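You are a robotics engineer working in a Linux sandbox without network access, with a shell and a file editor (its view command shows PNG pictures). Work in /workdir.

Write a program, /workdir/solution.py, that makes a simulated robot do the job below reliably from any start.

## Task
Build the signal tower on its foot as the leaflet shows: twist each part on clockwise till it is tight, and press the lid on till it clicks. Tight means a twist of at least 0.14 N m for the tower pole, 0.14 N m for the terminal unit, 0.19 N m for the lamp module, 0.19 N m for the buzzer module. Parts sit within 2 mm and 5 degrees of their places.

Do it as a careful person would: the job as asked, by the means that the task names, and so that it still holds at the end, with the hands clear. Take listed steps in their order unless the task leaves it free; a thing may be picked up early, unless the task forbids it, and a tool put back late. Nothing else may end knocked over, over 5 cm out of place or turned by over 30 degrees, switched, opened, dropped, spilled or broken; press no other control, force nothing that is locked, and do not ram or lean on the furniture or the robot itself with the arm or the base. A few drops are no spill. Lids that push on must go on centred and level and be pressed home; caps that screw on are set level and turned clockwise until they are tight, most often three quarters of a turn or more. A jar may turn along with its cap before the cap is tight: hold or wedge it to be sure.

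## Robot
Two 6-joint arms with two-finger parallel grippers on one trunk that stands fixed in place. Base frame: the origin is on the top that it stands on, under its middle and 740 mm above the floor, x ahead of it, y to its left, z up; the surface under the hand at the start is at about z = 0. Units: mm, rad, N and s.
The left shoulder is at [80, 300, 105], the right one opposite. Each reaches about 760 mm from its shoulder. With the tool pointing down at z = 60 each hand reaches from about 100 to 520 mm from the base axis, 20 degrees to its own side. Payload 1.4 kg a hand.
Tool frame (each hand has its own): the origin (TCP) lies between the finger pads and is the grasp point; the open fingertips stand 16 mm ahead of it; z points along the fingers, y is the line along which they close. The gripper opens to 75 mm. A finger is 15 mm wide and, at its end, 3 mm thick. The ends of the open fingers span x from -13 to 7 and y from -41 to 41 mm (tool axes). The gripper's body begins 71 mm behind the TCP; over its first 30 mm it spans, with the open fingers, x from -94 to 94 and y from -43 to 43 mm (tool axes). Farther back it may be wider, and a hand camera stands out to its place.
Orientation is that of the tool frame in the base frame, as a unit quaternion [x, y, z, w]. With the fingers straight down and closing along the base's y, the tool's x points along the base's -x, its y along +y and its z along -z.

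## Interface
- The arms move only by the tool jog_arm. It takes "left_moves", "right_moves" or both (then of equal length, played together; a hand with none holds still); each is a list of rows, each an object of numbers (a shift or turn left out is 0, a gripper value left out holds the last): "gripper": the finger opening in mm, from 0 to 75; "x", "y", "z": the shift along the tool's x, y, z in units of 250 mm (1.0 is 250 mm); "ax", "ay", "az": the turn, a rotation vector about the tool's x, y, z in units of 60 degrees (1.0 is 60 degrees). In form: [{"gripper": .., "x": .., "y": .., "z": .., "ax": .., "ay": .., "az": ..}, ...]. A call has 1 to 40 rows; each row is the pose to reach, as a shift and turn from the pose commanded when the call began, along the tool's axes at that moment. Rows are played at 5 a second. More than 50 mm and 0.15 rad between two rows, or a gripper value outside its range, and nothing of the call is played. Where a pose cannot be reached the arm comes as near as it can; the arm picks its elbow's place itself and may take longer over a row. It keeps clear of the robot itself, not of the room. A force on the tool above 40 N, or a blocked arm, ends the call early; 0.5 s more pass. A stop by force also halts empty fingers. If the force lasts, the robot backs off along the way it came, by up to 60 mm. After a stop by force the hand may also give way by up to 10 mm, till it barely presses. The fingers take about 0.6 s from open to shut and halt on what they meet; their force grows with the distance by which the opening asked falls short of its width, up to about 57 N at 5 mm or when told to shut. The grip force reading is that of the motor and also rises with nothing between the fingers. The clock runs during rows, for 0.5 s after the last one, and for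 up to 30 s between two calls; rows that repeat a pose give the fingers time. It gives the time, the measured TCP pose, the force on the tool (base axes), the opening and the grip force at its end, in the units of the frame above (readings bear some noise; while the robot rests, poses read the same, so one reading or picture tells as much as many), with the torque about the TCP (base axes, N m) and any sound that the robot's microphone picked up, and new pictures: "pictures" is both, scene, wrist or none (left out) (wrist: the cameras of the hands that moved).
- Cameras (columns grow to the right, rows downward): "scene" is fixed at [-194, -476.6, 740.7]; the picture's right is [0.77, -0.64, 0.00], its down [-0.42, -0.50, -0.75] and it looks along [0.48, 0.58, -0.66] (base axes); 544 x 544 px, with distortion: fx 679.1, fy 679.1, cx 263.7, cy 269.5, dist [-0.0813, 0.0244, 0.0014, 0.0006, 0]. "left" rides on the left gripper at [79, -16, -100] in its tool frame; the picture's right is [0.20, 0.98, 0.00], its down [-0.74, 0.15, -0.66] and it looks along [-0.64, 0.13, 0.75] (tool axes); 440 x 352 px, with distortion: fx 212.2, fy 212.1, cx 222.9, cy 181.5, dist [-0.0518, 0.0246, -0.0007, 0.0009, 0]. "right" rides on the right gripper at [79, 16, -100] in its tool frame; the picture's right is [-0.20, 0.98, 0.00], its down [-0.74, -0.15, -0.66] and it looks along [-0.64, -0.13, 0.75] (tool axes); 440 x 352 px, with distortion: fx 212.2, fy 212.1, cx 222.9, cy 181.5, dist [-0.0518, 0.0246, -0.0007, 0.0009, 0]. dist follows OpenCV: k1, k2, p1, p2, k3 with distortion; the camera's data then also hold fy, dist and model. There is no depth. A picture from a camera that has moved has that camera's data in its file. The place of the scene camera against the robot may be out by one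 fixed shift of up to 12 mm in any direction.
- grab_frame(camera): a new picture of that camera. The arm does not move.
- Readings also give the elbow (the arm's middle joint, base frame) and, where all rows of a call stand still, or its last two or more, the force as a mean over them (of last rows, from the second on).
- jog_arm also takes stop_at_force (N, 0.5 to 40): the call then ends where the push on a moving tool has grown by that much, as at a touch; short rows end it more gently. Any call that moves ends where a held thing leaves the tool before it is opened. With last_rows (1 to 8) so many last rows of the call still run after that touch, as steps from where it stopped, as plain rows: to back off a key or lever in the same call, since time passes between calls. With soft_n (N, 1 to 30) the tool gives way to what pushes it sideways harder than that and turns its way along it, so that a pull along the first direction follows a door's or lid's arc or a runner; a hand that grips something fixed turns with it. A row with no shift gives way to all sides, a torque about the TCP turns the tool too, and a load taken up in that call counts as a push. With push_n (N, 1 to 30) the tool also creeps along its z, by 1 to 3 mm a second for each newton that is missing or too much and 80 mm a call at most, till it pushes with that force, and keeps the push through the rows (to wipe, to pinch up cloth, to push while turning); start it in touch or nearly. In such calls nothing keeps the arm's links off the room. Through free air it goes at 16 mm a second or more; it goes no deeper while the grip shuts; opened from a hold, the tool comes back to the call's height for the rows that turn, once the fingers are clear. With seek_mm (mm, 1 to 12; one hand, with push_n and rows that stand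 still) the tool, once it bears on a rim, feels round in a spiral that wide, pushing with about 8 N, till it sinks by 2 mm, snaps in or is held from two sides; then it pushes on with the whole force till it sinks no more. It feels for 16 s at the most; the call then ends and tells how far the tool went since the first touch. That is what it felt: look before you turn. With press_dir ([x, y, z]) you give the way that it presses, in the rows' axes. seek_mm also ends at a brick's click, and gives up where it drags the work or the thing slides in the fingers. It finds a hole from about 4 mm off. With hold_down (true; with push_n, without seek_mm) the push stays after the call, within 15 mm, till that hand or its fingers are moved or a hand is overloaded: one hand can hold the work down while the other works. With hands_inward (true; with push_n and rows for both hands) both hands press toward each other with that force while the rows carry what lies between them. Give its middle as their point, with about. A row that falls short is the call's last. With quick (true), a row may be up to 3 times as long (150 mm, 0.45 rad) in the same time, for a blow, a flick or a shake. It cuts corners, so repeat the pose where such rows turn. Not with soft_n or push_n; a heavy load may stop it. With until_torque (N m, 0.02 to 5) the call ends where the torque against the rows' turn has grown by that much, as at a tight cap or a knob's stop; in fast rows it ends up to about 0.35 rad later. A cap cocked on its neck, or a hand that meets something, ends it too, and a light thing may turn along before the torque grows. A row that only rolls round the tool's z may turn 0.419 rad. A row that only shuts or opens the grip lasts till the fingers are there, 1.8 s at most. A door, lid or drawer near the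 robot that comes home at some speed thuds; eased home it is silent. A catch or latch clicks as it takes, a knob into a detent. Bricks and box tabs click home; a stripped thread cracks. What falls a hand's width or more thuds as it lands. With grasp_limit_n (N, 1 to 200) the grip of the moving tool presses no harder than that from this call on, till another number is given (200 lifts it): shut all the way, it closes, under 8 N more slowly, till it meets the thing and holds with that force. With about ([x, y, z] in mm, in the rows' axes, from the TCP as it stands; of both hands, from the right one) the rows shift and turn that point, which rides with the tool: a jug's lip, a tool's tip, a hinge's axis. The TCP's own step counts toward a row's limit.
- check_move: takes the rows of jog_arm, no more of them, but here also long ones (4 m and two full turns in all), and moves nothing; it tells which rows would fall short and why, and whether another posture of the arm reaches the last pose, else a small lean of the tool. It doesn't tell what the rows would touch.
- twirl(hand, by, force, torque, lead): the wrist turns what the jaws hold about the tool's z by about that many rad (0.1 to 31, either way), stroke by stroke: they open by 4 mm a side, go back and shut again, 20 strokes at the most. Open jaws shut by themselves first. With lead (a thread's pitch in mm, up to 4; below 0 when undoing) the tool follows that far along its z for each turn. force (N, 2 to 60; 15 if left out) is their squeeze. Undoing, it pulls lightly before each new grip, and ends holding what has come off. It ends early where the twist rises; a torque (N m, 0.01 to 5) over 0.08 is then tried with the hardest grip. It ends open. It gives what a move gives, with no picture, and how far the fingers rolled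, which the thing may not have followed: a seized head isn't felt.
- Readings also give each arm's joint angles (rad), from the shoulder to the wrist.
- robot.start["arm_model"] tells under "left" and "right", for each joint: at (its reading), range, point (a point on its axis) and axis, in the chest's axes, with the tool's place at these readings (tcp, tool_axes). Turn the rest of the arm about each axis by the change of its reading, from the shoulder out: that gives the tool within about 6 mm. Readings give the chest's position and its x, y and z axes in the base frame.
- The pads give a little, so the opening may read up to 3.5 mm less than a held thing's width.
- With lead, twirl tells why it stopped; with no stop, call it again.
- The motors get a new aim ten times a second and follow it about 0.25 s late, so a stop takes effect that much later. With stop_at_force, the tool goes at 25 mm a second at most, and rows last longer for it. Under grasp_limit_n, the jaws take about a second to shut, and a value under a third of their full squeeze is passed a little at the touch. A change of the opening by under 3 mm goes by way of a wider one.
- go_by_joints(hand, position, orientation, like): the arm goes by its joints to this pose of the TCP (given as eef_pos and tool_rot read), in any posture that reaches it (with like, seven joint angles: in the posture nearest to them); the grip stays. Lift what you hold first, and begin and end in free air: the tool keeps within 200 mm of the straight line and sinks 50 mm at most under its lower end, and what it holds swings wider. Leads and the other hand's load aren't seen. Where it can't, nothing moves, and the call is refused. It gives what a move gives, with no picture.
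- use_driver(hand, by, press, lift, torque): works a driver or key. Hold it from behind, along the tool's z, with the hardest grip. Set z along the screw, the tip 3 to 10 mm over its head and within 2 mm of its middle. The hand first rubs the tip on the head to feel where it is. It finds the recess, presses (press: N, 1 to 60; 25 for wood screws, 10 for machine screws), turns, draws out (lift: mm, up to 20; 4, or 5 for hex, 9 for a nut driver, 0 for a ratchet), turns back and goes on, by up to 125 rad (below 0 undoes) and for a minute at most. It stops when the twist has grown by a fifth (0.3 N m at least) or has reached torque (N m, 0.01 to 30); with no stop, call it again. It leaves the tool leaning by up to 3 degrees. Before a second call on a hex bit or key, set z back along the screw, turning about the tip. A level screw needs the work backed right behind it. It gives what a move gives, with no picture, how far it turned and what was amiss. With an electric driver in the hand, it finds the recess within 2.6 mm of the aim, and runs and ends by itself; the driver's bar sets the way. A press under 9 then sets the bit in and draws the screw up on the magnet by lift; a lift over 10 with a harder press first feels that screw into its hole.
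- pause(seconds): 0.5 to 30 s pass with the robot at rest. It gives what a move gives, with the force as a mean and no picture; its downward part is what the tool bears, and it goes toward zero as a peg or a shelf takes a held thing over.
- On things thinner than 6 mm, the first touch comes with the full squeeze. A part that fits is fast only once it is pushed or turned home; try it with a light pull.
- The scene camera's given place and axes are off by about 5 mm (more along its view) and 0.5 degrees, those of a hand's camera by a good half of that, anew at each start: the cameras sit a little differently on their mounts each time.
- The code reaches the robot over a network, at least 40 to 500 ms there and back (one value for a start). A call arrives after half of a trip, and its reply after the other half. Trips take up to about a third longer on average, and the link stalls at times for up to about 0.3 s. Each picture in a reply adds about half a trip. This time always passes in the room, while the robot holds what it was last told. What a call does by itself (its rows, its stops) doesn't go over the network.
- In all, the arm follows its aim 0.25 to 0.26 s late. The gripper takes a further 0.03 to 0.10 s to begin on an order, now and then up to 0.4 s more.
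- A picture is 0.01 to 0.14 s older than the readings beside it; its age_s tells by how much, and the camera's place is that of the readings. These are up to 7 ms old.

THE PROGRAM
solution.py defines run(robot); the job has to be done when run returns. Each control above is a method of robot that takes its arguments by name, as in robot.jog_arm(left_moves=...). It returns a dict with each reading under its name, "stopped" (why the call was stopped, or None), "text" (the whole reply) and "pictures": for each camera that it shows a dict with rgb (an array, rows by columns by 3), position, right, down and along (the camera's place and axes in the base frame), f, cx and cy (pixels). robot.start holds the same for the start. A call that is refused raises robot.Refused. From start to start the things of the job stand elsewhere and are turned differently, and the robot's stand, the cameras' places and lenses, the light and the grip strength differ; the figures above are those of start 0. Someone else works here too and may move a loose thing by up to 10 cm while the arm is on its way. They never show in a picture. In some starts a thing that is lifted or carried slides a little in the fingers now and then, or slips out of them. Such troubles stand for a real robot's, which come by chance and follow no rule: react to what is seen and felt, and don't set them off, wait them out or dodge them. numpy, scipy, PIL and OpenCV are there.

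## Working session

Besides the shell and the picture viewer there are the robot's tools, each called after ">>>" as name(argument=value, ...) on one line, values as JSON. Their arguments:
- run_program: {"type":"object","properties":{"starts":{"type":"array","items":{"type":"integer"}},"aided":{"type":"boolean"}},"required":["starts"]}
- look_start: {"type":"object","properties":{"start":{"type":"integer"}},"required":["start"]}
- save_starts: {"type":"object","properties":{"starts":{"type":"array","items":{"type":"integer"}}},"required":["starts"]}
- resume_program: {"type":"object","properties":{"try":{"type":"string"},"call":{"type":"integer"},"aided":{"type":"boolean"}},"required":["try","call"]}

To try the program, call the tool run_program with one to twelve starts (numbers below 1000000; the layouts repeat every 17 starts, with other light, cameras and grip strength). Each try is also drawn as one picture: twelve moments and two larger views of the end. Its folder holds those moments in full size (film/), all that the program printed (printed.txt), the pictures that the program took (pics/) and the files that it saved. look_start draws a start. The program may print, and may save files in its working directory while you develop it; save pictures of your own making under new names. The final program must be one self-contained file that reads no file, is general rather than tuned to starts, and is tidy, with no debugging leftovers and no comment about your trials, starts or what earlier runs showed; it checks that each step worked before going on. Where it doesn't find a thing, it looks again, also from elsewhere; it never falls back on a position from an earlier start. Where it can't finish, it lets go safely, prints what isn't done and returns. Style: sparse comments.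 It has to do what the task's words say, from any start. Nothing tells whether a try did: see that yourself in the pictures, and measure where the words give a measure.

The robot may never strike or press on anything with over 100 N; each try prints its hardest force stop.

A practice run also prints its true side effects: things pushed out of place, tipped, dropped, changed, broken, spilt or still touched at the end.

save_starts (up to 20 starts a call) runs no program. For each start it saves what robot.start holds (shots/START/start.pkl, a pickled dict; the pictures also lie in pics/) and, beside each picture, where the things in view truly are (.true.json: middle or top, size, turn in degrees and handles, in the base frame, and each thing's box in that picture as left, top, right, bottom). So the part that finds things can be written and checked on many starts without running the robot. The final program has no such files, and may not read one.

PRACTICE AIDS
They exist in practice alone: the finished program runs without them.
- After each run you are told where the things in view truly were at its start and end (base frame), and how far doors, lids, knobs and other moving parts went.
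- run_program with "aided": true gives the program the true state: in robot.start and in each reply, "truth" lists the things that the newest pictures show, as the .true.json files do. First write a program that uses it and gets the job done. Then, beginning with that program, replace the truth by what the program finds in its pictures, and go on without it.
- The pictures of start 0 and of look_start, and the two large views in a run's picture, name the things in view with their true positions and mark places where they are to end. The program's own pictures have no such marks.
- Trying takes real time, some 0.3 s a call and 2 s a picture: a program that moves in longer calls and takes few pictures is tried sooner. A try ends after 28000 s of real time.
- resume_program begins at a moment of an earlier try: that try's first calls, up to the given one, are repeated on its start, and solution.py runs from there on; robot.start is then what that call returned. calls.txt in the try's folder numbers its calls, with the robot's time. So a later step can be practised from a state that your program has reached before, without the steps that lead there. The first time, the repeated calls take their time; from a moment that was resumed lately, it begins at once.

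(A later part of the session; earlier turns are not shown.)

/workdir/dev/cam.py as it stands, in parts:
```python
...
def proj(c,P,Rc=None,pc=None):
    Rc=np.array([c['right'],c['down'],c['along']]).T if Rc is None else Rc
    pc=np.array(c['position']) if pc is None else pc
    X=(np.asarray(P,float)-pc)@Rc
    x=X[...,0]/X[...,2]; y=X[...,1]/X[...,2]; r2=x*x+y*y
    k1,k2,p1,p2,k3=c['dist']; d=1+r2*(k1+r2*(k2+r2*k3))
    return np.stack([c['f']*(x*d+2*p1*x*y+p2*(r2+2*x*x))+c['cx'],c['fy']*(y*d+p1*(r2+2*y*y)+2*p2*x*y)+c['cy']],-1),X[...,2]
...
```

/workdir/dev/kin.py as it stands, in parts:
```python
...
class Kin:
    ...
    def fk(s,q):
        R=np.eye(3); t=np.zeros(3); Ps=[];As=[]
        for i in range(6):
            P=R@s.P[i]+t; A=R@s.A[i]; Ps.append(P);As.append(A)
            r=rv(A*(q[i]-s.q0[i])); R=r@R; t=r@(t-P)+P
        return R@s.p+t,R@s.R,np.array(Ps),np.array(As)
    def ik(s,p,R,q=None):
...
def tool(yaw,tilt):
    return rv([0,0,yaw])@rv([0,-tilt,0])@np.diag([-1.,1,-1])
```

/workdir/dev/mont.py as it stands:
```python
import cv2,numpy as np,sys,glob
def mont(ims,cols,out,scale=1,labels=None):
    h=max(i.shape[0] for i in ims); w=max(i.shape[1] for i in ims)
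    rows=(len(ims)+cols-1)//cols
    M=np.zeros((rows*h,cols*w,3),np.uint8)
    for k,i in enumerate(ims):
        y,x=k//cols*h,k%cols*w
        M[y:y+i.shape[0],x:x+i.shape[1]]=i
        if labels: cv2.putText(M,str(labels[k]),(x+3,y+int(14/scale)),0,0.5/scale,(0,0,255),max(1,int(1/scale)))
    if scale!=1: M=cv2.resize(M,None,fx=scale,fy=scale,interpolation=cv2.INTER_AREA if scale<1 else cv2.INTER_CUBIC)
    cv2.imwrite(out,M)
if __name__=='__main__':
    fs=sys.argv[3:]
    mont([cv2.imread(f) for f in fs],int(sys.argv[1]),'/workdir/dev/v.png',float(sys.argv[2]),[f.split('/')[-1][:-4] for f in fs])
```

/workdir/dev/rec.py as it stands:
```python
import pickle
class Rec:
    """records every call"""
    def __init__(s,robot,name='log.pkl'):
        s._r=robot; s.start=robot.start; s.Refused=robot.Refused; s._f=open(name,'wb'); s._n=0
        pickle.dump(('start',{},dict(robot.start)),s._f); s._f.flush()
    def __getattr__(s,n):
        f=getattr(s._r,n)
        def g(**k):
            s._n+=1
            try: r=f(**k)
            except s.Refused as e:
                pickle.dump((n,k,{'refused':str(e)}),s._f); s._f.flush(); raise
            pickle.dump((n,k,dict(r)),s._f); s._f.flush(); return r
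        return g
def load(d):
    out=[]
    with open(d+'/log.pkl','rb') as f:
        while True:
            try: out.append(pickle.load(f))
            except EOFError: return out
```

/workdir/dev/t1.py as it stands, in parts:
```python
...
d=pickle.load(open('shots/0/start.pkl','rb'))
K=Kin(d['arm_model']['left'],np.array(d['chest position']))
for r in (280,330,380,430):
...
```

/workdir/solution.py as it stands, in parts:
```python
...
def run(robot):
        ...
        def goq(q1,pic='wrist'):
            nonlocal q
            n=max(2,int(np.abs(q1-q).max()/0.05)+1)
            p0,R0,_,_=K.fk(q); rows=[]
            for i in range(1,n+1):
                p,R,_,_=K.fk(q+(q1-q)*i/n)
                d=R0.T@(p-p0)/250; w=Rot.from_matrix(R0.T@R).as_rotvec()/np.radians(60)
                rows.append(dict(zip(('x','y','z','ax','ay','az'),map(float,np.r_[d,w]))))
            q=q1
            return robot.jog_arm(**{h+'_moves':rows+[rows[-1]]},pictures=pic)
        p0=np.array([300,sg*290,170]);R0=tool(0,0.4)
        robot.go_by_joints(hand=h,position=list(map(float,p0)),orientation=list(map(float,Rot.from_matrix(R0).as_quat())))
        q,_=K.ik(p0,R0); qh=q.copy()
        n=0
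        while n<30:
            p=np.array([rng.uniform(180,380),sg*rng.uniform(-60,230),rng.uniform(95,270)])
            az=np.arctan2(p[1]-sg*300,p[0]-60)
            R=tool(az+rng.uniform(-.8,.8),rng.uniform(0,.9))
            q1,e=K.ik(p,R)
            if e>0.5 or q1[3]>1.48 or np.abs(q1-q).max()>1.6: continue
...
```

View /workdir/dev/v.png

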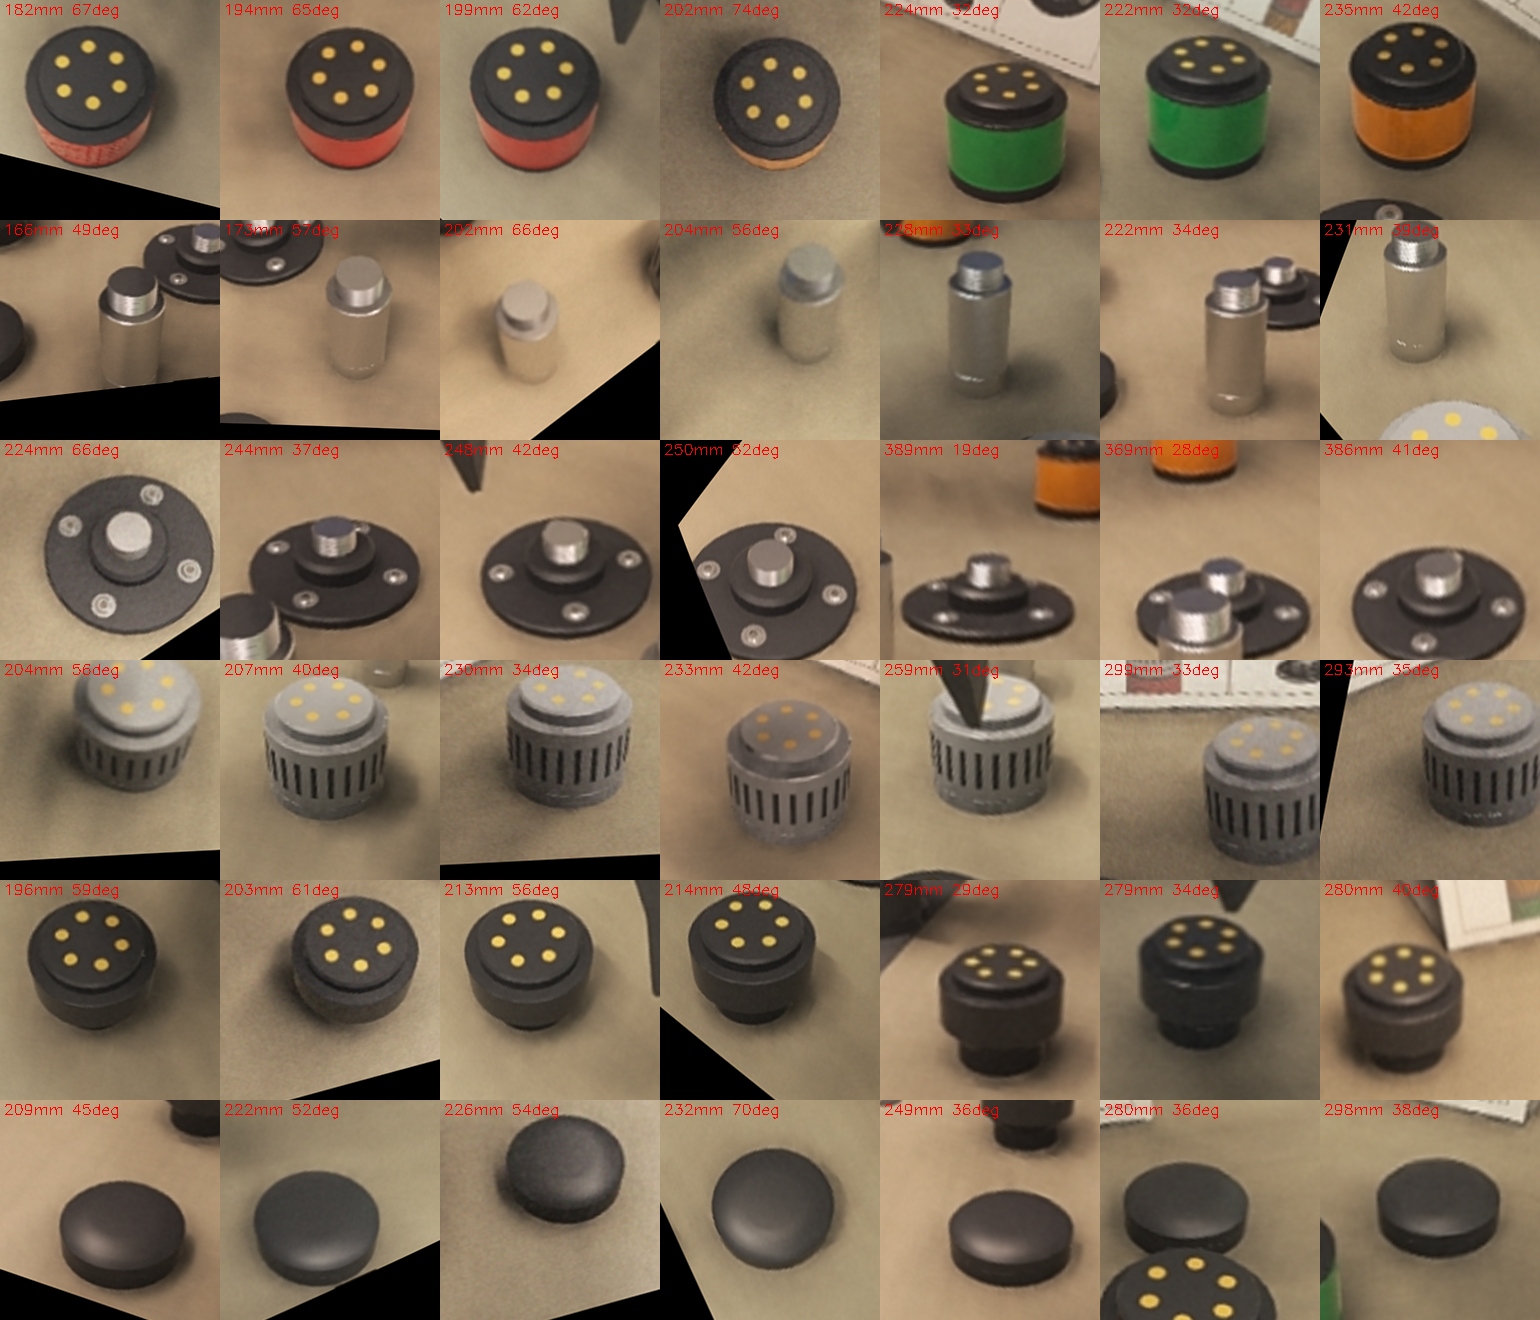

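```bash
cd /workdir; cat > dev/ba.py <<'EOF'
import sys; sys.path.insert(0,'/workdir/dev')
from rec import *; from cam import *; from kin import *
from scipy.optimize import least_squares
import scipy.sparse as sp, scipy.sparse.linalg as spl
def camR(c): return Rot.from_matrix(np.array([c['right'],c['down'],c['along']]).T).as_matrix()
def undist(c,uv):
    K=np.array([[c['f'],0,c['cx']],[0,c['fy'],c['cy']],[0,0,1]])
    return cv2.undistortPoints(np.asarray(uv,'f8').reshape(-1,1,2),K,np.array(c['dist'])).reshape(-1,2)
def dots(c):
    im=c['rgb'].astype('f4'); y=(im[...,0]+im[...,1])/2-im[...,2]
    g=cv2.GaussianBlur(y,(0,0),1.2)-cv2.GaussianBlur(y,(0,0),3.5)
    mx=(g==cv2.dilate(g,np.ones((5,5))))&(g>7); mx[:2]=mx[-2:]=0; mx[:,:2]=mx[:,-2:]=0
    o=[]
    for v,u in zip(*np.nonzero(mx)):
        o.append((u+.5*(g[v,u-1]-g[v,u+1])/(g[v,u-1]+g[v,u+1]-2*g[v,u]),v+.5*(g[v-1,u]-g[v+1,u])/(g[v-1,u]+g[v+1,u]-2*g[v,u])))
    return np.array(o).reshape(-1,2)
def main(d):
    L=load(d); V=[]; T={}
    for n,k,r in L:
        for t in r.get('truth',[]):
            if t['size']==[50,50,42]: T[tuple(t['centre'])]=t
        for h,c in r.get('pictures',{}).items():
            if h!='scene': V.append(dict(h=h,c=c,r=r,R=camR(c),p=np.array(c['position'])))
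    sift=cv2.SIFT_create(contrastThreshold=0.03)
    for h in('left','right'):
        S=np.array([v['c']['rgb'].mean(2) for v in V if v['h']==h])
        m=cv2.dilate((np.percentile(S,60,axis=0)<75).astype('u1'),np.ones((11,11)))
        m[285:]=1
        for v in V:
            if v['h']!=h: continue
            g=cv2.cvtColor(v['c']['rgb'],cv2.COLOR_RGB2GRAY)
            kp,de=sift.detectAndCompute(g,(1-m)*255)
            v['uv']=np.array([k.pt for k in kp])-0.25; v['de']=np.sqrt(de/de.sum(1,keepdims=True)); v['n']=undist(v['c'],v['uv'])
    par={}
    def find(a):
        while par.setdefault(a,a)!=a: a=par[a]
        return a
    bf=cv2.BFMatcher()
    for i,a in enumerate(V):
        for j,b in enumerate(V[:i]):
            m=[(x.queryIdx,x.trainIdx) for x,y in bf.knnMatch(a['de'],b['de'],2) if x.distance<0.7*y.distance]
            if len(m)<12: continue
            m=np.array(m); E,ok=cv2.findEssentialMat(a['n'][m[:,0]],b['n'][m[:,1]],np.eye(3),cv2.RANSAC,0.999,1/212)
            if ok is None or ok.sum()<12: continue
            for x,y in m[ok.ravel()>0]: par[find((i,x))]=find((j,y))
    tr={}
    for a in list(par): tr.setdefault(find(a),[]).append(a)
    X=[];obs=[]
    for t in tr.values():
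        if len(t)<3 or len({i for i,_ in t})<len(t): continue
        A=np.zeros((3,3));b=np.zeros(3)
        for i,k in t:
            r=V[i]['R']@np.r_[V[i]['n'][k],1]; r/=np.linalg.norm(r); M=np.eye(3)-np.outer(r,r); A+=M;b+=M@V[i]['p']
        x=np.linalg.solve(A+1e-9*np.eye(3),b)
        if min(((x-V[i]['p'])@V[i]['R'][:,2]) for i,_ in t)<60: continue
        obs+=[(i,len(X),*V[i]['n'][k]) for i,k in t]; X.append(x)
    nf=len(X); fixed=[]
    for t in T.values():
        a=np.radians(t['yaw']+np.arange(6)*60+PH); P=np.c_[t['centre'][0]+12*np.cos(a),t['centre'][1]+12*np.sin(a),np.full(6,42.)]
        for i,v in enumerate(V):
            uv,z=proj(v['c'],P); D=v.setdefault('dots',dots(v['c']))
            if z.min()<50 or z.max()>420 or len(D)<6: continue
            best=(0,)
            for x in D:
                s=x-uv[0]
                if np.linalg.norm(s)>35: continue
                e=np.linalg.norm((uv+s)[:,None]-D,axis=2); sc=(e.min(1)<0.3*212*12/z[0]).sum()
                if sc>best[0]: best=(sc,e.argmin(1))
            if best[0]==6 and len(set(best[1]))==6:
                n=undist(v['c'],D[best[1]]); obs+=[(i,len(X)+k,*n[k]) for k in range(6)]
        X+=list(P)
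    X=np.array(X); X0=X.copy(); obs=np.array(obs); ci=obs[:,0].astype(int); pi=obs[:,1].astype(int); N=len(V)
    R=np.array([v['R'] for v in V]); p=np.array([v['p'] for v in V]); R0=R.copy(); p0=p.copy()
    def sk(v): 
        o=np.zeros(v.shape+(3,)); o[:,0,1]=-v[:,2];o[:,0,2]=v[:,1];o[:,1,0]=v[:,2];o[:,1,2]=-v[:,0];o[:,2,0]=-v[:,1];o[:,2,1]=v[:,0]; return o
    for it in range(50):
        dd=X[pi]-p[ci]; Y=np.einsum('nji,nj->ni',R[ci],dd); z=np.maximum(Y[:,2],20); e=(Y[:,:2]/z[:,None]-obs[:,2:])*212
        Jp=np.zeros((len(z),2,3)); Jp[:,0,0]=Jp[:,1,1]=212/z; Jp[:,:,2]=-212*Y[:,:2]/z[:,None]**2
        JX=Jp@R[ci].transpose(0,2,1); Jw=JX@sk(dd)
        en=np.linalg.norm(e,axis=1); s=max(0.6,10*0.85**it); w=1/np.sqrt(1+(en/s)**2)/0.4
        J=np.concatenate([Jw,-JX,JX],2)*w[:,None,None]
        cols=np.c_[ci[:,None]*6+np.arange(6),N*6+pi[:,None]*3+np.arange(3)]
        J=sp.csr_matrix((J.ravel(),(np.repeat(np.arange(2*len(z)),9),np.repeat(cols,2,0).ravel())),shape=(2*len(z),N*6+3*len(X)))
        pw=np.r_[np.tile([1/.1]*3+[1/30]*3,N),np.full(nf*3,1e-3),np.tile([1/.7,1/.7,1/.3],len(X)-nf)]**2
        pe=np.r_[np.c_[Rot.from_matrix(R@R0.transpose(0,2,1)).as_rotvec(),p-p0].ravel(),(X-X0).ravel()]
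        H=(J.T@J+sp.diags(pw)).tocsc(); dx=-spl.spsolve(H+sp.diags(1e-5*H.diagonal()),J.T@(e*w[:,None]).ravel()+pw*pe)
        dc=dx[:N*6].reshape(N,6); R=rv(dc[:,:3])@R; p=p+dc[:,3:]; X=X+dx[N*6:].reshape(-1,3)
    cov=spl.splu(H).solve(np.eye(H.shape[0],N*6))[:N*6]
    print(d,'obs',len(en),'med',np.median(en),'dots',(pi>=nf).sum(),np.median(en[pi>=nf]))
    D=X[nf:].reshape(-1,6,3); print(' dot radius',np.linalg.norm((D-D.mean(1,keepdims=True))[...,:2],axis=2).mean(1).round(2),'z',D[...,2].mean(1).round(2))
    for i,v in enumerate(V):
        v['Rt']=R[i]; v['pt']=p[i]; v['cov']=cov[i*6:i*6+6,i*6:i*6+6]; v['nin']=int((en[ci==i]<1).sum())
        for k in('uv','de','n'): v.pop(k)
    pickle.dump((V,X[:nf],L[0][2]),open(d+'/ba.pkl','wb'))
    return V
PH=0
if __name__=='__main__':
  for d in sys.argv[1:]:
    V=main(d)
    for v in V[::6]:
        Rt=Rot.from_quat(v['r'][v['h']+'_tool_rot']).as_matrix()
        print(v['h'][0],v['nin'],'drot(tool)',np.degrees(Rt.T@Rot.from_matrix(v['Rt']@v['R'].T).as_rotvec()).round(1),'dp',(v['pt']-v['p']).round(1),'sd',np.degrees(np.sqrt(np.trace(v['cov'][:3,:3]))).round(2),np.sqrt(np.trace(v['cov'][3:,3:])).round(1))
EOF
time python3 dev/ba.py runs/003_start0 runs/003_start1 runs/003_start6
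```

```text
runs/003_start0 obs 4304 med 0.24724371013946755 dots 444 0.11067478014928003
 dot radius [11.61 11.57 11.58 11.54 11.56] z [42.02 42.01 41.96 41.98 42.03]
r 0 drot(tool) [0. 0. 0.] dp [0. 0. 0.] sd 9.92 52.0
l 48 drot(tool) [-1.4  3.7  2.5] dp [ 0.  15.1 17.2] sd 0.15 0.9
l 93 drot(tool) [-2.5  2.3  1.3] dp [ 7.3 11.4 -4.1] sd 0.14 0.9
l 60 drot(tool) [ 0.4  2.8 -0.6] dp [8.2 6.5 6. ] sd 0.15 0.8
l 74 drot(tool) [-0.7  2.9 -0.1] dp [3.3 4.4 4.7] sd 0.16 1.0
l 77 drot(tool) [-1.7  2.2  0.9] dp [1.8 4.6 2.9] sd 0.17 1.2
r 94 drot(tool) [-0.6 -2.3  1.1] dp [-12.1   2.3   0.2] sd 0.15 1.0
r 89 drot(tool) [ 0.7 -2.2  0.1] dp [-10.1  -0.3  -1.1] sd 0.14 1.1
r 90 drot(tool) [-0.5 -2.8  0.8] dp [-9.5  2.   0.4] sd 0.14 1.1
r 49 drot(tool) [ 0.1 -2.4  0.9] dp [-10.9  -0.9   1.8] sd 0.15 0.9
r 64 drot(tool) [-1.6 -2.2  1.4] dp [-10.7   4.1  -0.3] sd 0.15 1.0
runs/003_start1 obs 5455 med 0.24042077469146653 dots 558 0.1145001130243893
 dot radius [11.58 11.58 11.6  11.55 11.54] z [41.97 41.99 42.01 42.   42.03]
r 11 drot(tool) [-0.4  0.6 -2.9] dp [ 3.4 -5.1  0.8] sd 1.2 5.5
l 100 drot(tool) [ 0.4 -1.7  0.8] dp [-14.6  -6.6   0.1] sd 0.17 1.0
l 141 drot(tool) [-0.5 -1.8  1.3] dp [-14.4  -2.1  -1.2] sd 0.13 0.9
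l 68 drot(tool) [-2.2 -0.5  1.6] dp [-7.3  2.1  3.9] sd 0.12 0.6
l 105 drot(tool) [-1.3 -1.7  1.8] dp [-11.2  -0.4   3.9] sd 0.12 0.9
l 83 drot(tool) [ 0.3 -2.2  1.5] dp [-13.2  -4.1   3.3] sd 0.16 1.2
r 71 drot(tool) [ 0.5  0.9 -3. ] dp [ 1.6 -3.9 -2.4] sd 0.17 1.1
r 23 drot(tool) [-0.4  0.8 -2.5] dp [ 4.8 -2.8 -0.6] sd 0.23 1.4
r 138 drot(tool) [-0.   0.6 -2.8] dp [ 1.7 -3.2 -1.2] sd 0.13 0.9
r 43 drot(tool) [-0.2  0.6 -2.5] dp [ 2.7 -3.7 -1. ] sd 0.2 0.9
r 85 drot(tool) [ 0.4  0.5 -3.3] dp [ 2.7 -6.1 -1.9] sd 0.16 0.9
runs/003_start6 obs 4629 med 0.2596159779995994 dots 474 0.12761569566068692
 dot radius [11.54 11.55 11.58 11.64 11.55] z [42.02 42.03 41.99 41.97 42.  ]
r 7 drot(tool) [-0.2  0.1 -1.6] dp [ 0.2 -1.  -0.7] sd 2.39 11.9
l 109 drot(tool) [-3.3  0.6  3. ] dp [ 9.9 11.8 -7.5] sd 0.2 1.1
l 116 drot(tool) [-3.1  3.   1.6] dp [10.9  9.9 -7.8] sd 0.14 0.8
l 53 drot(tool) [ 1.   4.5 -0.7] dp [5.9 4.7 2.8] sd 0.16 0.9
l 89 drot(tool) [-1.   4.  -0.1] dp [5.2 2.5 1.3] sd 0.14 1.0
l 69 drot(tool) [-2.4  2.7  1. ] dp [ 5.2  5.4 -0.9] sd 0.17 1.2
r 77 drot(tool) [-0.1  2.1 -2.5] dp [ 3.9 -4.3 -0.8] sd 0.17 1.0
r 45 drot(tool) [-1.2  0.9 -1.2] dp [ 4.4 -1.9 -1. ] sd 0.17 1.0
r 95 drot(tool) [-0.8  1.6 -2.3] dp [ 4.6 -4.   0.6] sd 0.2 1.3
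r 54 drot(tool) [-1.   1.6 -1.5] dp [ 2.6 -2.7  1.4] sd 0.21 1.1
r 47 drot(tool) [ 0.4  1.8 -3. ] dp [ 5.1 -6.8  0.3] sd 0.19 1.0
real	1m42.681s
user	1m48.337s
sys	0m2.849s
```

```bash
cd /workdir; cat > dev/fit1.py <<'EOF'
import sys; sys.path.insert(0,'/workdir/dev')
from ba import *
from mont import *
def getdata(d,h):
    V,X,st=pickle.load(open(d+'/ba.pkl','rb'))
    K=Kin(st['arm_model'][h],np.array([0,0,105.]))
    out=[];qp=None
    for v in V:
        if v['h']!=h: continue
        q=np.array(v['r'][h+'_joint angles'])[[0,1,3,4,5,6]]
        p,R,Ps,As=K.fk(q)
        pr=np.array(v['r'][h+'_eef_pos']); Rr=Rot.from_quat(v['r'][h+'_tool_rot']).as_matrix()
        v.update(q=q,fk=(p,R,Ps,As),dq=q-(qp if qp is not None else q),fkerr=pr-p,mount=(Rr.T@(v['p']-pr),Rr.T@v['R'])); qp=q
        if v['nin']>25 and v['dq'].any(): out.append(v)
    return K,out
if __name__=='__main__':
  panels=[]
  for d in ('runs/003_start0','runs/003_start1','runs/003_start6'):
    for h in('left','right'):
        K,V=getdata(d,h)
        print(d,h,'fk err',np.abs([v['fkerr'] for v in V]).max(0).round(2),np.mean([v['mount'][0] for v in V],0).round(2),np.std([v['mount'][0] for v in V],0).round(2))
        D=[]
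        for v in V:
            p,R,Ps,As=v['fk']; J=np.vstack([np.cross(As,v['p']-Ps).T,As.T])
            D.append(np.degrees(np.linalg.solve(J,np.r_[v['pt']-v['p'],Rot.from_matrix(v['Rt']@v['R'].T).as_rotvec()])))
        D=np.array(D); print('   mean',D.mean(0).round(2),'sd',D.std(0).round(2))
        for j in range(6):
            im=np.full((200,260,3),255,'u1'); cv2.line(im,(0,100),(260,100),(200,200,200))
            x=np.array([v['q'][j] if j in(0,) else np.cross(v['fk'][0]-v['fk'][1]@[45,0,90]-v['fk'][2][j],[0,0,-1])@v['fk'][3][j] for v in V])
            for xx,v,dd in zip((x-x.min())/np.ptp(x),V,D[:,j]-D[:,j].mean()):
                cv2.circle(im,(int(10+240*xx),int(100-dd*30)),3,(0,0,255) if v['dq'][j]>0 else (255,0,0),-1)
            cv2.putText(im,f'j{j} {x.min():.1f}..{x.max():.1f}',(5,190),0,.45,(0,0,0)); im[:,0]=0; im[0]=0
            panels.append(im)
  mont(panels,6,'dev/v.png')
EOF
python3 dev/fit1.py
```

```text
runs/003_start0 left fk err [0.45 0.43 0.7 ] [  78.64  -16.71 -100.41] [0.21 0.2  0.2 ]
   mean [-1.29  1.31 -1.53  2.99  0.76 -1.42] sd [0.51 0.67 1.25 1.1  0.76 0.54]
runs/003_start0 right fk err [0.4  0.61 0.69] [ 77.9  16.2 -99.7] [0.3  0.5  0.26]
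   mean [ 0.91 -2.95  2.52 -1.88 -0.63  2.41] sd [0.85 0.37 0.81 0.96 0.58 0.68]
runs/003_start1 left fk err [0.31 0.45 0.84] [ 77.48 -16.58 -99.48] [0.29 0.26 0.25]
   mean [ 2.92 -2.43  1.39 -0.47  2.31  1.03] sd [1.53 1.08 1.22 1.15 0.93 1.37]
runs/003_start1 right fk err [0.45 0.57 0.75] [ 77.97  17.37 -99.71] [0.49 0.36 0.4 ]
   mean [ 0.11  0.35 -0.09  0.35  0.46 -2.79] sd [0.38 0.3  0.46 0.41 0.22 0.39]
runs/003_start6 left fk err [0.45 0.61 0.55] [  78.28  -16.63 -100.33] [0.23 0.24 0.18]
   mean [-1.31  2.28 -1.3   2.72  1.33 -1.56] sd [0.86 0.88 1.29 1.09 0.6  1.  ]
runs/003_start6 right fk err [0.55 0.43 0.44] [ 77.84  16.89 -99.62] [0.37 0.51 0.31]
   mean [-0.53  1.43 -1.12  1.55 -0.07 -2.94] sd [0.5  0.21 0.48 0.6  0.22 0.58]
```

View /workdir/dev/v.png

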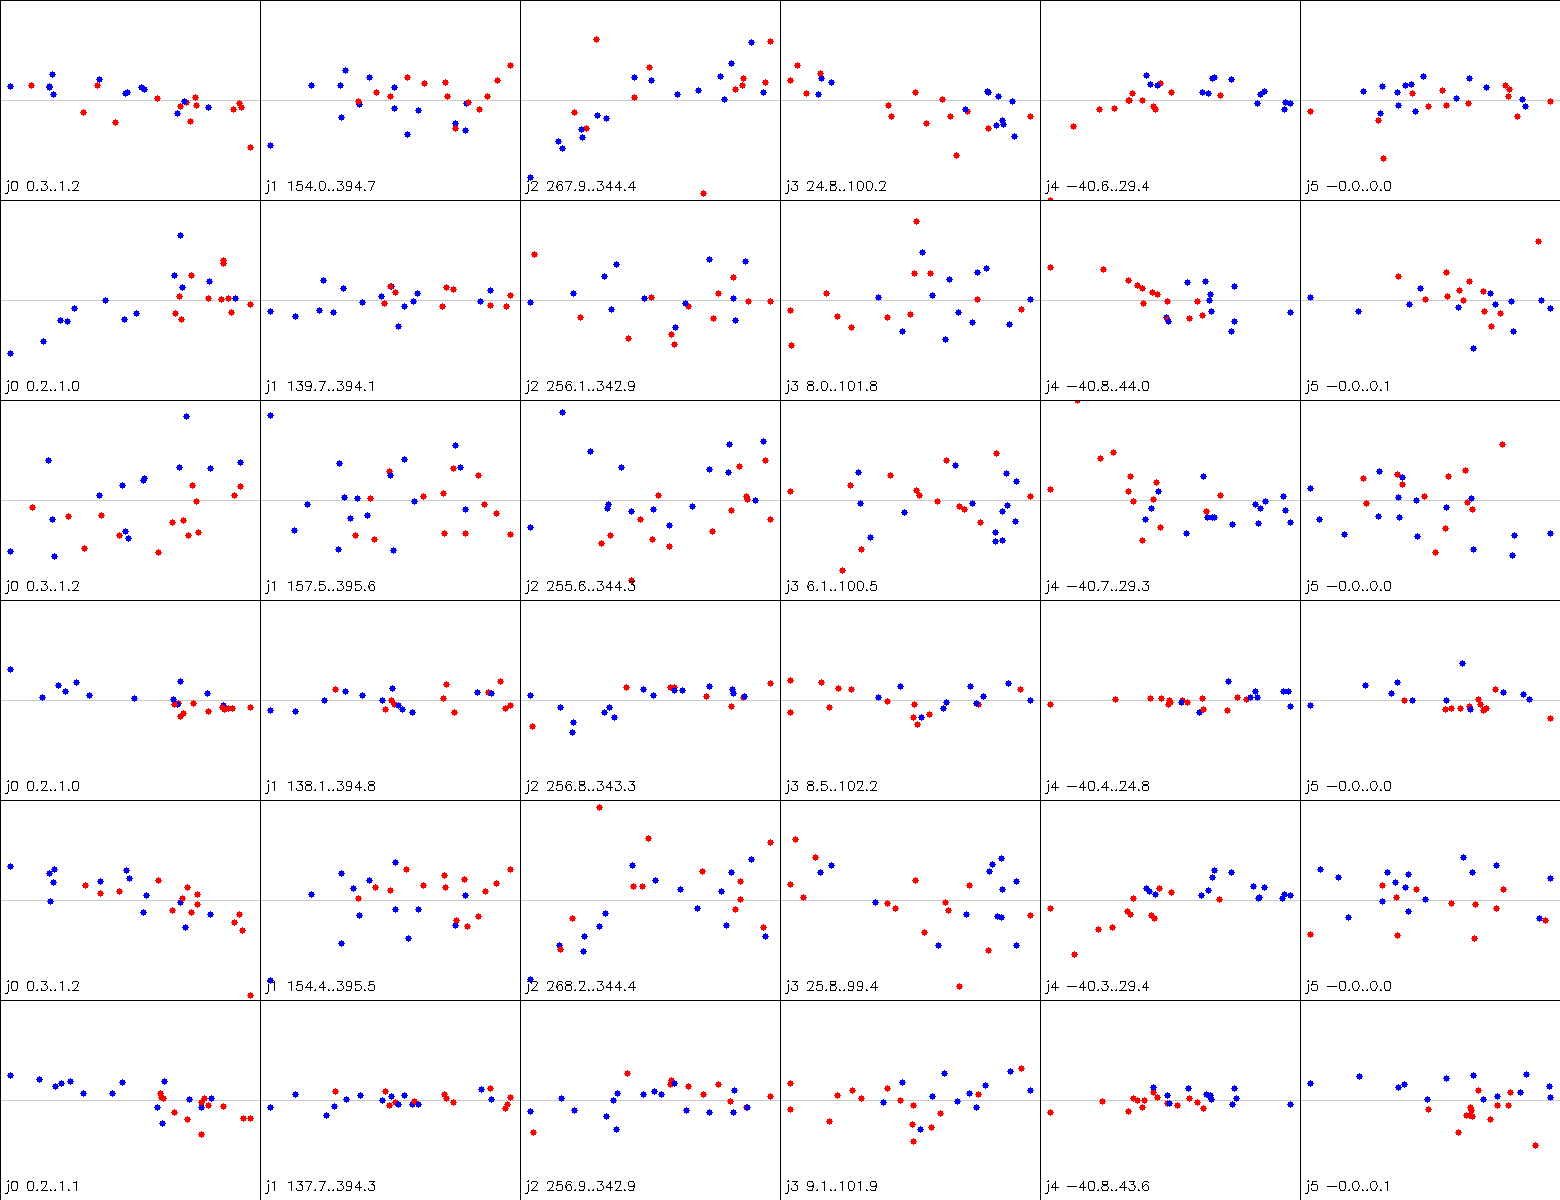

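```bash
cd /workdir; cat > dev/fit2.py <<'EOF'
from fit1 import *
np.set_printoptions(linewidth=200,suppress=True,precision=2)
def sk(v): return np.array([[0,-v[2],v[1]],[v[2],0,-v[0]],[-v[1],v[0],0]])
def feats(v,names):
    p,R,Ps,As=v['fk']; pc=v['p']; q=v['q']; J=np.vstack([np.cross(As,pc-Ps).T,As.T]); F=[]
    tw=lambda A,P:np.r_[np.cross(A,pc-P),A]
    qm=q-np.array([.7,.1,1.7,1,1.57,0])
    for n in names:
        if n=='off': F+=list(J.T*.03)
        if n=='gain': F+=list((J*qm).T*.03)
        if n=='quad': F+=list((J*qm**2).T*.02)
        if n=='back': F+=list((J*np.sign(v['dq'])).T*.005)
        if n=='mount': F+=[tw(R[:,i],pc)*.01 for i in range(3)]+[np.r_[R[:,i],0,0,0]*3 for i in range(3)]
        if n=='tcp': F+=[tw(R[:,i],p)*.04 for i in range(3)]+[np.r_[R[:,i],0,0,0]*3 for i in range(3)]
        if n=='base': F+=[tw(e,Ps[0])*.02 for e in np.eye(3)]+[np.r_[e,0,0,0]*5 for e in np.eye(3)]
        if n=='wrot': F+=[tw(e,p)*.04 for e in np.eye(3)]
        if n=='sag':
            x=np.array([np.cross(p-R@[45,0,90]-Ps[j],[0,0,-1])@As[j] for j in range(6)]); F+=list((J*x).T[1:5]*1e-4)
        if n=='offrot': F+=[tw(a,p)*.03 for a in As]
        if n=='gainrot': F+=[tw(a,p)*.03*x for a,x in zip(As,qm)]
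        if n=='dh':
            for j in range(6):
                for e in np.eye(3):
                    e=np.cross(As[j],Rot.from_matrix(v['Rj'][j]).apply(e)) if 0 else e
            pass
        if n=='linpos': F+=[np.r_[e*x*.02,0,0,0] for e in np.eye(3) for x in p-[300,0,150]]+[tw(e,p)*x*1e-4 for e in np.eye(3) for x in p-[300,0,150]]
        if n=='linq': F+=[np.r_[e*x*5,0,0,0] for e in np.eye(3) for x in qm]+[tw(e,p)*x*.02 for e in np.eye(3) for x in qm]
    return np.array(F).T
DATA=[(d,h,getdata(d,h)[1]) for d in ('runs/003_start0','runs/003_start1','runs/003_start6') for h in('left','right')]
def ev(names,show=False):
    out=[]
    for d,h,V in DATA:
        W=np.array([1/.5]*3+[1/.002]*3)
        A=np.array([feats(v,names)*W[:,None] for v in V]); y=np.array([np.r_[v['pt']-v['p'],Rot.from_matrix(v['Rt']@v['R'].T).as_rotvec()]*W for v in V])
        E=[];n=A.shape[2]; wt=np.ones(len(V))
        for it in range(4):
            B=(A*wt[:,None,None]).reshape(-1,n); H=B.T@B+np.eye(n); g=B.T@(y*wt[:,None]).ravel(); x=np.linalg.solve(H,g)
            r=np.linalg.norm(y-A@x,axis=1); wt=np.minimum(1,2*np.median(r)/r)**1.5
        B=(A*wt[:,None,None]).reshape(-1,n); H=B.T@B+np.eye(n); g=B.T@(y*wt[:,None]).ravel()
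        for i in range(len(V)):
            xi=np.linalg.solve(H-wt[i]**2*A[i].T@A[i],g-wt[i]**2*A[i].T@y[i]); E.append((y[i]-A[i]@xi)/W)
        E=np.array(E); out.append(f"{np.median(np.linalg.norm(E[:,:3],axis=1)):.2f}/{np.degrees(np.median(np.linalg.norm(E[:,3:],axis=1))):.2f}")
        if show: print(x)
    print(' '.join(out),names)
if __name__=='__main__':
  for names in ('mount','mount off','mount off base','mount off gain','mount off back','mount off sag','mount tcp','mount tcp wrot base','mount off offrot','mount off offrot base','mount off gain quad','mount off gain quad back sag base','mount off base linpos wrot tcp','mount off base linq wrot tcp','mount off offrot gain gainrot'):
    ev(names.split())
EOF
cd dev; sed -i "s#'runs/#'/workdir/runs/#g" fit1.py fit2.py; python3 fit2.py
```

```text
5.55/1.46 3.47/1.10 3.96/1.07 2.49/0.53 6.30/2.22 3.65/0.91 ['mount']
3.81/0.52 3.02/0.45 3.14/0.56 1.44/0.31 3.73/0.37 2.36/0.38 ['mount', 'off']
1.38/0.37 1.13/0.28 1.06/0.28 0.87/0.22 1.07/0.27 1.39/0.26 ['mount', 'off', 'base']
3.03/0.49 2.34/0.45 2.28/0.45 1.50/0.30 3.54/0.49 2.15/0.37 ['mount', 'off', 'gain']
3.38/0.35 2.96/0.40 3.11/0.42 1.53/0.26 3.86/0.43 2.10/0.32 ['mount', 'off', 'back']
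3.20/0.52 2.24/0.42 2.25/0.48 1.66/0.32 3.49/0.46 2.22/0.35 ['mount', 'off', 'sag']
5.55/1.46 3.48/1.10 3.95/1.07 2.51/0.53 6.29/2.21 3.65/0.91 ['mount', 'tcp']
3.75/1.15 2.62/0.71 2.03/0.45 1.67/0.39 4.80/1.08 2.41/0.51 ['mount', 'tcp', 'wrot', 'base']
3.55/0.44 2.91/0.43 2.65/0.38 1.42/0.30 3.58/0.35 2.16/0.36 ['mount', 'off', 'offrot']
1.23/0.35 1.08/0.27 1.04/0.26 0.87/0.23 1.03/0.24 1.44/0.27 ['mount', 'off', 'offrot', 'base']
2.82/0.45 2.31/0.50 2.24/0.45 1.41/0.33 3.52/0.47 2.15/0.38 ['mount', 'off', 'gain', 'quad']
0.80/0.16 1.05/0.25 0.74/0.17 0.96/0.22 0.81/0.13 0.95/0.23 ['mount', 'off', 'gain', 'quad', 'back', 'sag', 'base']
1.21/0.36 1.17/0.34 1.00/0.23 0.98/0.25 0.95/0.30 1.32/0.24 ['mount', 'off', 'base', 'linpos', 'wrot', 'tcp']
1.22/0.24 1.20/0.28 0.97/0.24 1.10/0.27 0.92/0.22 1.39/0.25 ['mount', 'off', 'base', 'linq', 'wrot', 'tcp']
2.16/0.39 1.77/0.32 2.15/0.32 1.14/0.30 3.03/0.36 1.83/0.33 ['mount', 'off', 'offrot', 'gain', 'gainrot']
```

```bash
cd /workdir/dev; cat > fit3.py <<'EOF'
from fit2 import *
for n in ('mount off base back','mount off base back sag','mount off base back gain','mount off base back sag gain'): ev(n.split())
ev('mount off base back sag'.split(),True)
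EOF
python3 fit3.py
```

```text
0.86/0.21 1.11/0.24 0.85/0.19 0.90/0.20 0.80/0.19 1.05/0.23 ['mount', 'off', 'base', 'back']
0.93/0.16 1.08/0.17 0.71/0.13 0.91/0.18 0.72/0.16 1.01/0.18 ['mount', 'off', 'base', 'back', 'sag']
0.88/0.17 1.21/0.19 0.82/0.18 0.89/0.17 0.70/0.15 0.94/0.23 ['mount', 'off', 'base', 'back', 'gain']
0.76/0.13 1.17/0.17 0.72/0.16 0.88/0.18 0.74/0.15 1.00/0.22 ['mount', 'off', 'base', 'back', 'sag', 'gain']
[-0.99 -0.8  -0.12 -0.26  0.32 -1.28  0.09  0.01 -0.22  1.77  0.47 -0.04 -0.39 -0.73 -0.06  2.76 -0.45 -0.64 -0.7  -0.29 -0.22 -0.28 -0.65 -0.57  0.28  0.48  0.13  2.16]
[ 0.01 -0.91  0.12  0.54  0.25 -0.91 -0.17 -0.3   1.29 -1.71 -1.04  0.8  -0.21 -0.75 -0.11 -1.54 -0.58  0.18 -0.52 -0.18 -0.08 -0.15 -0.45 -0.6   0.3  -0.66  1.26  1.  ]
[-0.08  0.06  0.67  1.38 -1.18 -2.45  0.01  0.09 -0.64 -0.92  0.22 -0.56 -0.01 -0.78 -0.01 -1.65 -0.08 -0.41 -0.58 -0.08 -0.11 -0.14 -0.35 -0.34  0.2   0.52 -0.02  1.21]
[ 0.09 -0.3  -0.7  -0.51  0.39 -0.38 -0.06 -0.17  0.24  0.39 -0.06 -1.41  0.02 -0.69 -0.04  1.12  0.12 -0.6  -0.51 -0.08 -0.06 -0.15 -0.35 -0.26  0.19  0.09  0.44  0.56]
[-0.1  -0.32 -0.09 -1.26  0.2   0.09  0.25  0.12 -0.63  2.67  0.89  0.31 -0.13 -1.05 -0.17  3.47 -0.03 -1.5  -0.64 -0.11 -0.04 -0.1  -0.27 -0.48  0.26  0.49 -0.11  1.41]
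[-0.02 -0.35 -0.55 -1.18  0.06 -0.29 -0.04  0.08  0.4   0.84 -0.26 -1.13 -0.07 -0.78 -0.03  1.72 -0.12 -0.43 -0.61 -0.07 -0.05 -0.02 -0.43 -0.44  0.17 -0.11  0.89  0.09]
0.93/0.16 1.08/0.17 0.71/0.13 0.91/0.18 0.72/0.16 1.01/0.18 ['mount', 'off', 'base', 'back', 'sag']
```

```bash
cd /workdir/dev; cat > fr1.py <<'EOF'
from fit1 import *
panels=[]
for d in ('003_start0','003_start1','003_start6'):
    L=load('/workdir/runs/'+d); st=L[0][2]
    for h in('left','right'):
        K=Kin(st['arm_model'][h],np.array(st['chest position'])); E=[];qp=None
        for n,k,r in L:
            if n=='go_by_joints' and k['hand']==h: p=np.array(k['position']);R=Rot.from_quat(k['orientation']).as_matrix()
            elif n=='jog_arm' and h+'_moves' in k:
                w=k[h+'_moves'][-1]; p=p+R@np.array([w[a] for a in 'xyz'])*250; R=R@rv(np.array([w['a'+a] for a in 'xyz'])*np.radians(60))
            else: continue
            q=np.array(r[h+'_joint angles'])[[0,1,3,4,5,6]]; qc,e=K.ik(p,R,q)
            pp,RR,Ps,As=K.fk(q); x=np.array([np.cross(pp-RR@[45,0,90]-Ps[j],[0,0,-1])@As[j] for j in range(6)])
            if qp is not None: E.append((qc-q,qc-qp,x,q))
            qp=qc
        E=np.array(E)
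        for j in range(6):
            im=np.full((200,260,3),255,'u1'); cv2.line(im,(0,100),(260,100),(200,200,200))
            x=E[:,3,j] if j in(0,5) else E[:,2,j]
            for xx,dq,dd in zip((x-x.min())/np.ptp(x),E[:,1,j],E[:,0,j]):
                cv2.circle(im,(int(10+240*xx),int(100-dd*2500)),3 if abs(dq)>.1 else 1,(0,0,255) if dq>0 else (255,0,0),-1)
            cv2.putText(im,f'j{j} {x.min():.1f}..{x.max():.1f} +{np.median(E[E[:,1,j]>.1,0,j])*1e3:.0f} {np.median(E[E[:,1,j]<-.1,0,j])*1e3:.0f}',(5,190),0,.45,(0,0,0)); im[:,0]=0; im[0]=0
            panels.append(im)
mont(panels,6,'v.png')
EOF
python3 fr1.py
```

```text
(no output)
```

View /workdir/dev/v.png

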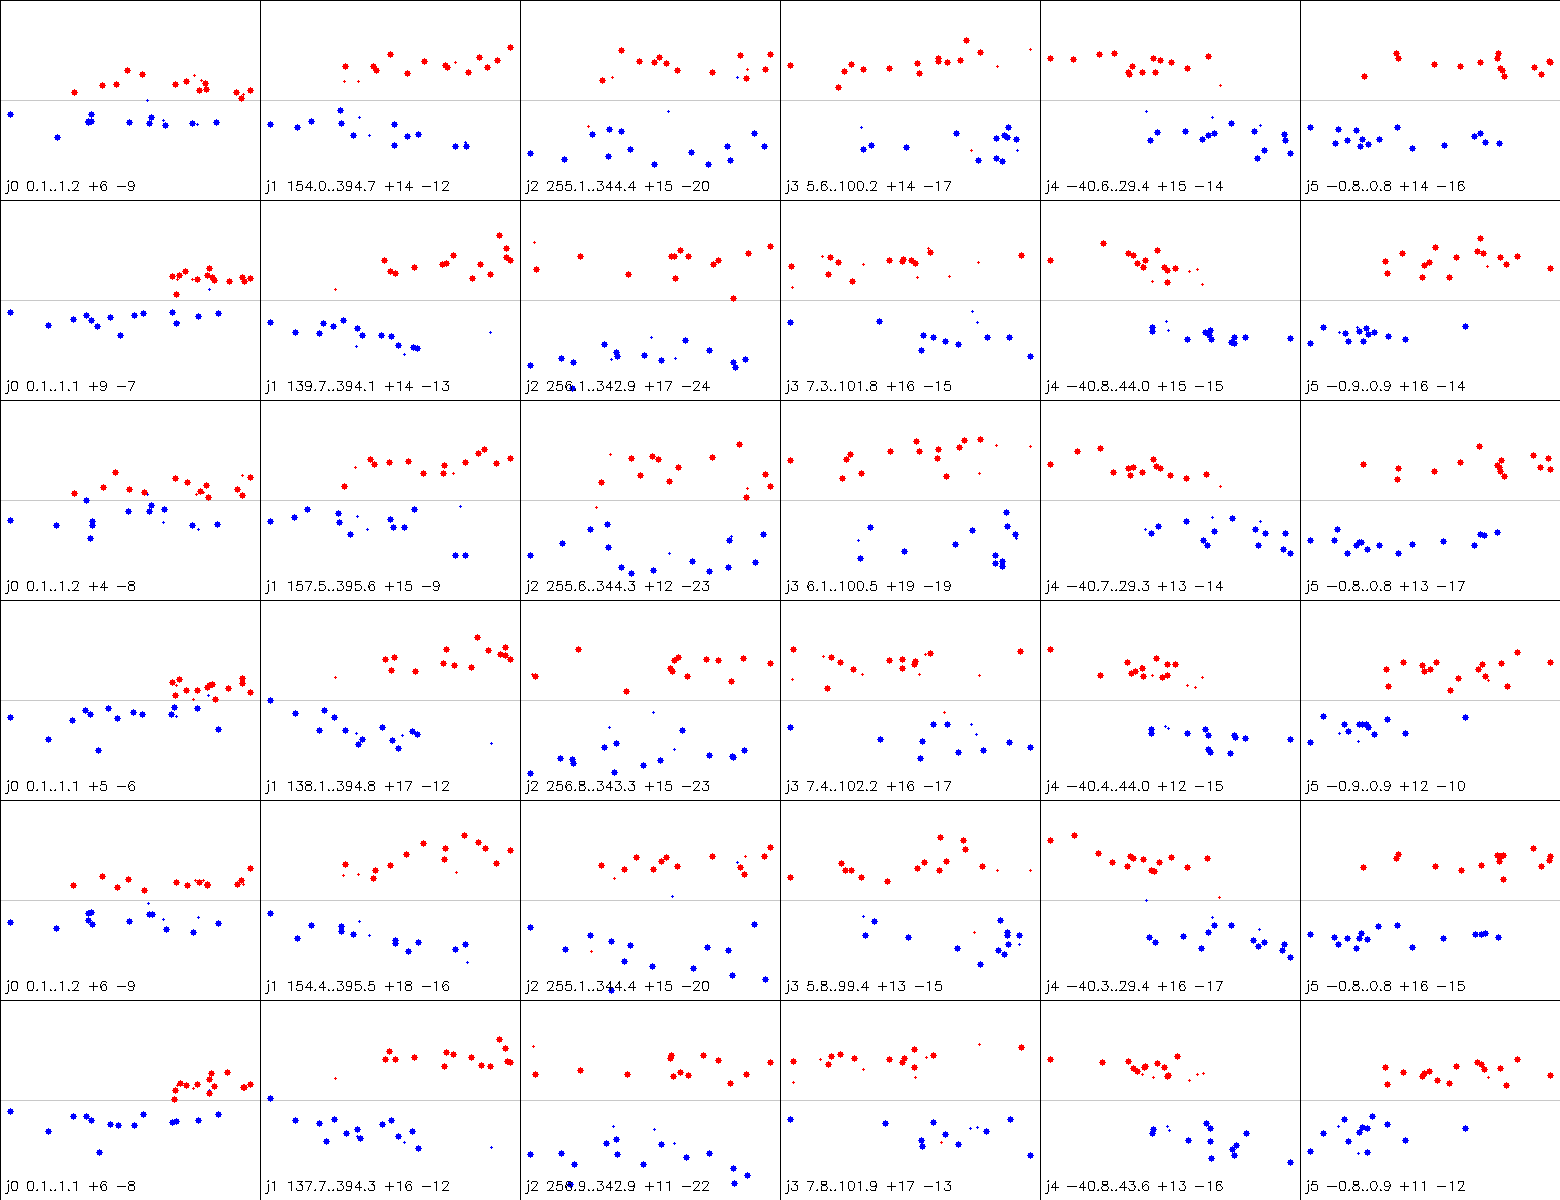

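```bash
cd /workdir; cat > dev/arm0.py <<'EOF'
from kin import *
IDX=[0,1,3,4,5,6]
class Arm0:
    def __init__(s,robot,h):
        s.robot=robot;s.h=h;s.K=Kin(robot.start['arm_model'][h],np.array(robot.start['chest position'])); s.take(robot.start)
    def take(s,r):
        s.r=r; s.q=np.array(r[s.h+'_joint angles'])[IDX]; s.p=np.array(r[s.h+'_eef_pos']); s.F=np.array(r[s.h+'_force']); s.T=np.array(r[s.h+'_torque']); return r
    def goto(s,p,R):
        s.take(s.robot.go_by_joints(hand=s.h,position=list(map(float,p)),orientation=list(map(float,Rot.from_matrix(R).as_quat()))))
        s.cp=np.array(p,float);s.cR=R; s.qc,_=s.K.ik(p,R,s.q)
    def play(s,qs,grip=None,**k):
        rows=[]
        for q in qs:
            p,R,_,_=s.K.fk(q)
            d=s.cR.T@(p-s.cp)/250; w=Rot.from_matrix(s.cR.T@R).as_rotvec()/np.radians(60)
            rows.append(dict(zip(('x','y','z','ax','ay','az'),map(float,np.r_[d,w]))))
            if grip is not None: rows[-1]['gripper']=grip
        s.cp,s.cR,s.qc=p,R,q
        return s.take(s.robot.jog_arm(**{s.h+'_moves':rows},**k))
EOF
cat > solution.py <<'EOF'
import sys; sys.path.insert(0,'/workdir/dev')
from arm0 import *
from rec import Rec
np.set_printoptions(linewidth=200,suppress=True,precision=1)
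def run(robot):
    robot=Rec(robot); a=Arm0(robot,'left'); rng=np.random.default_rng(0)
    a.goto([300,120,140],tool(-.6,.6)); q0=a.qc.copy()
    def show(t): print(t,a.r['time_s'],'cmd',(a.qc-q0)*1e3,'q',(a.q-q0)*1e3,'lag',(a.qc-a.q)*1e3,a.p,a.F,a.T*10)
    show('go')
    for x in list(range(4,41,4))+list(range(36,-31,-4)):
        a.play([q0+x*1e-3]); show('step')
    for n,amp in ((10,.04),(10,.04),(20,.04),(20,.04),(20,.03),(20,.03)):
        q0=q0+rng.normal(0,.01,6)
        a.play([q0+amp*(1-.8*i/n)*(-1)**i for i in range(n)]+[q0]); show(f'dither{n}')
    for n,amp in ((10,.035),(10,.035),(18,.035),(18,.035)):
        q0=q0+rng.normal(0,.01,6)
        a.play([q0+amp*(1-.8*(i//2)/n)*(-1)**(i//2) for i in range(2*n)]+[q0]); show(f'slowdither{n}')
    a.take(robot.pause(seconds=3)); show('pause')
    for i in range(3):
        a.goto(a.cp,a.cR); show('goto same')
    a.goto(a.cp+[0,0,10],a.cR); show('goto up'); print(a.r['text'])
EOF
```

```text
(no output)
```

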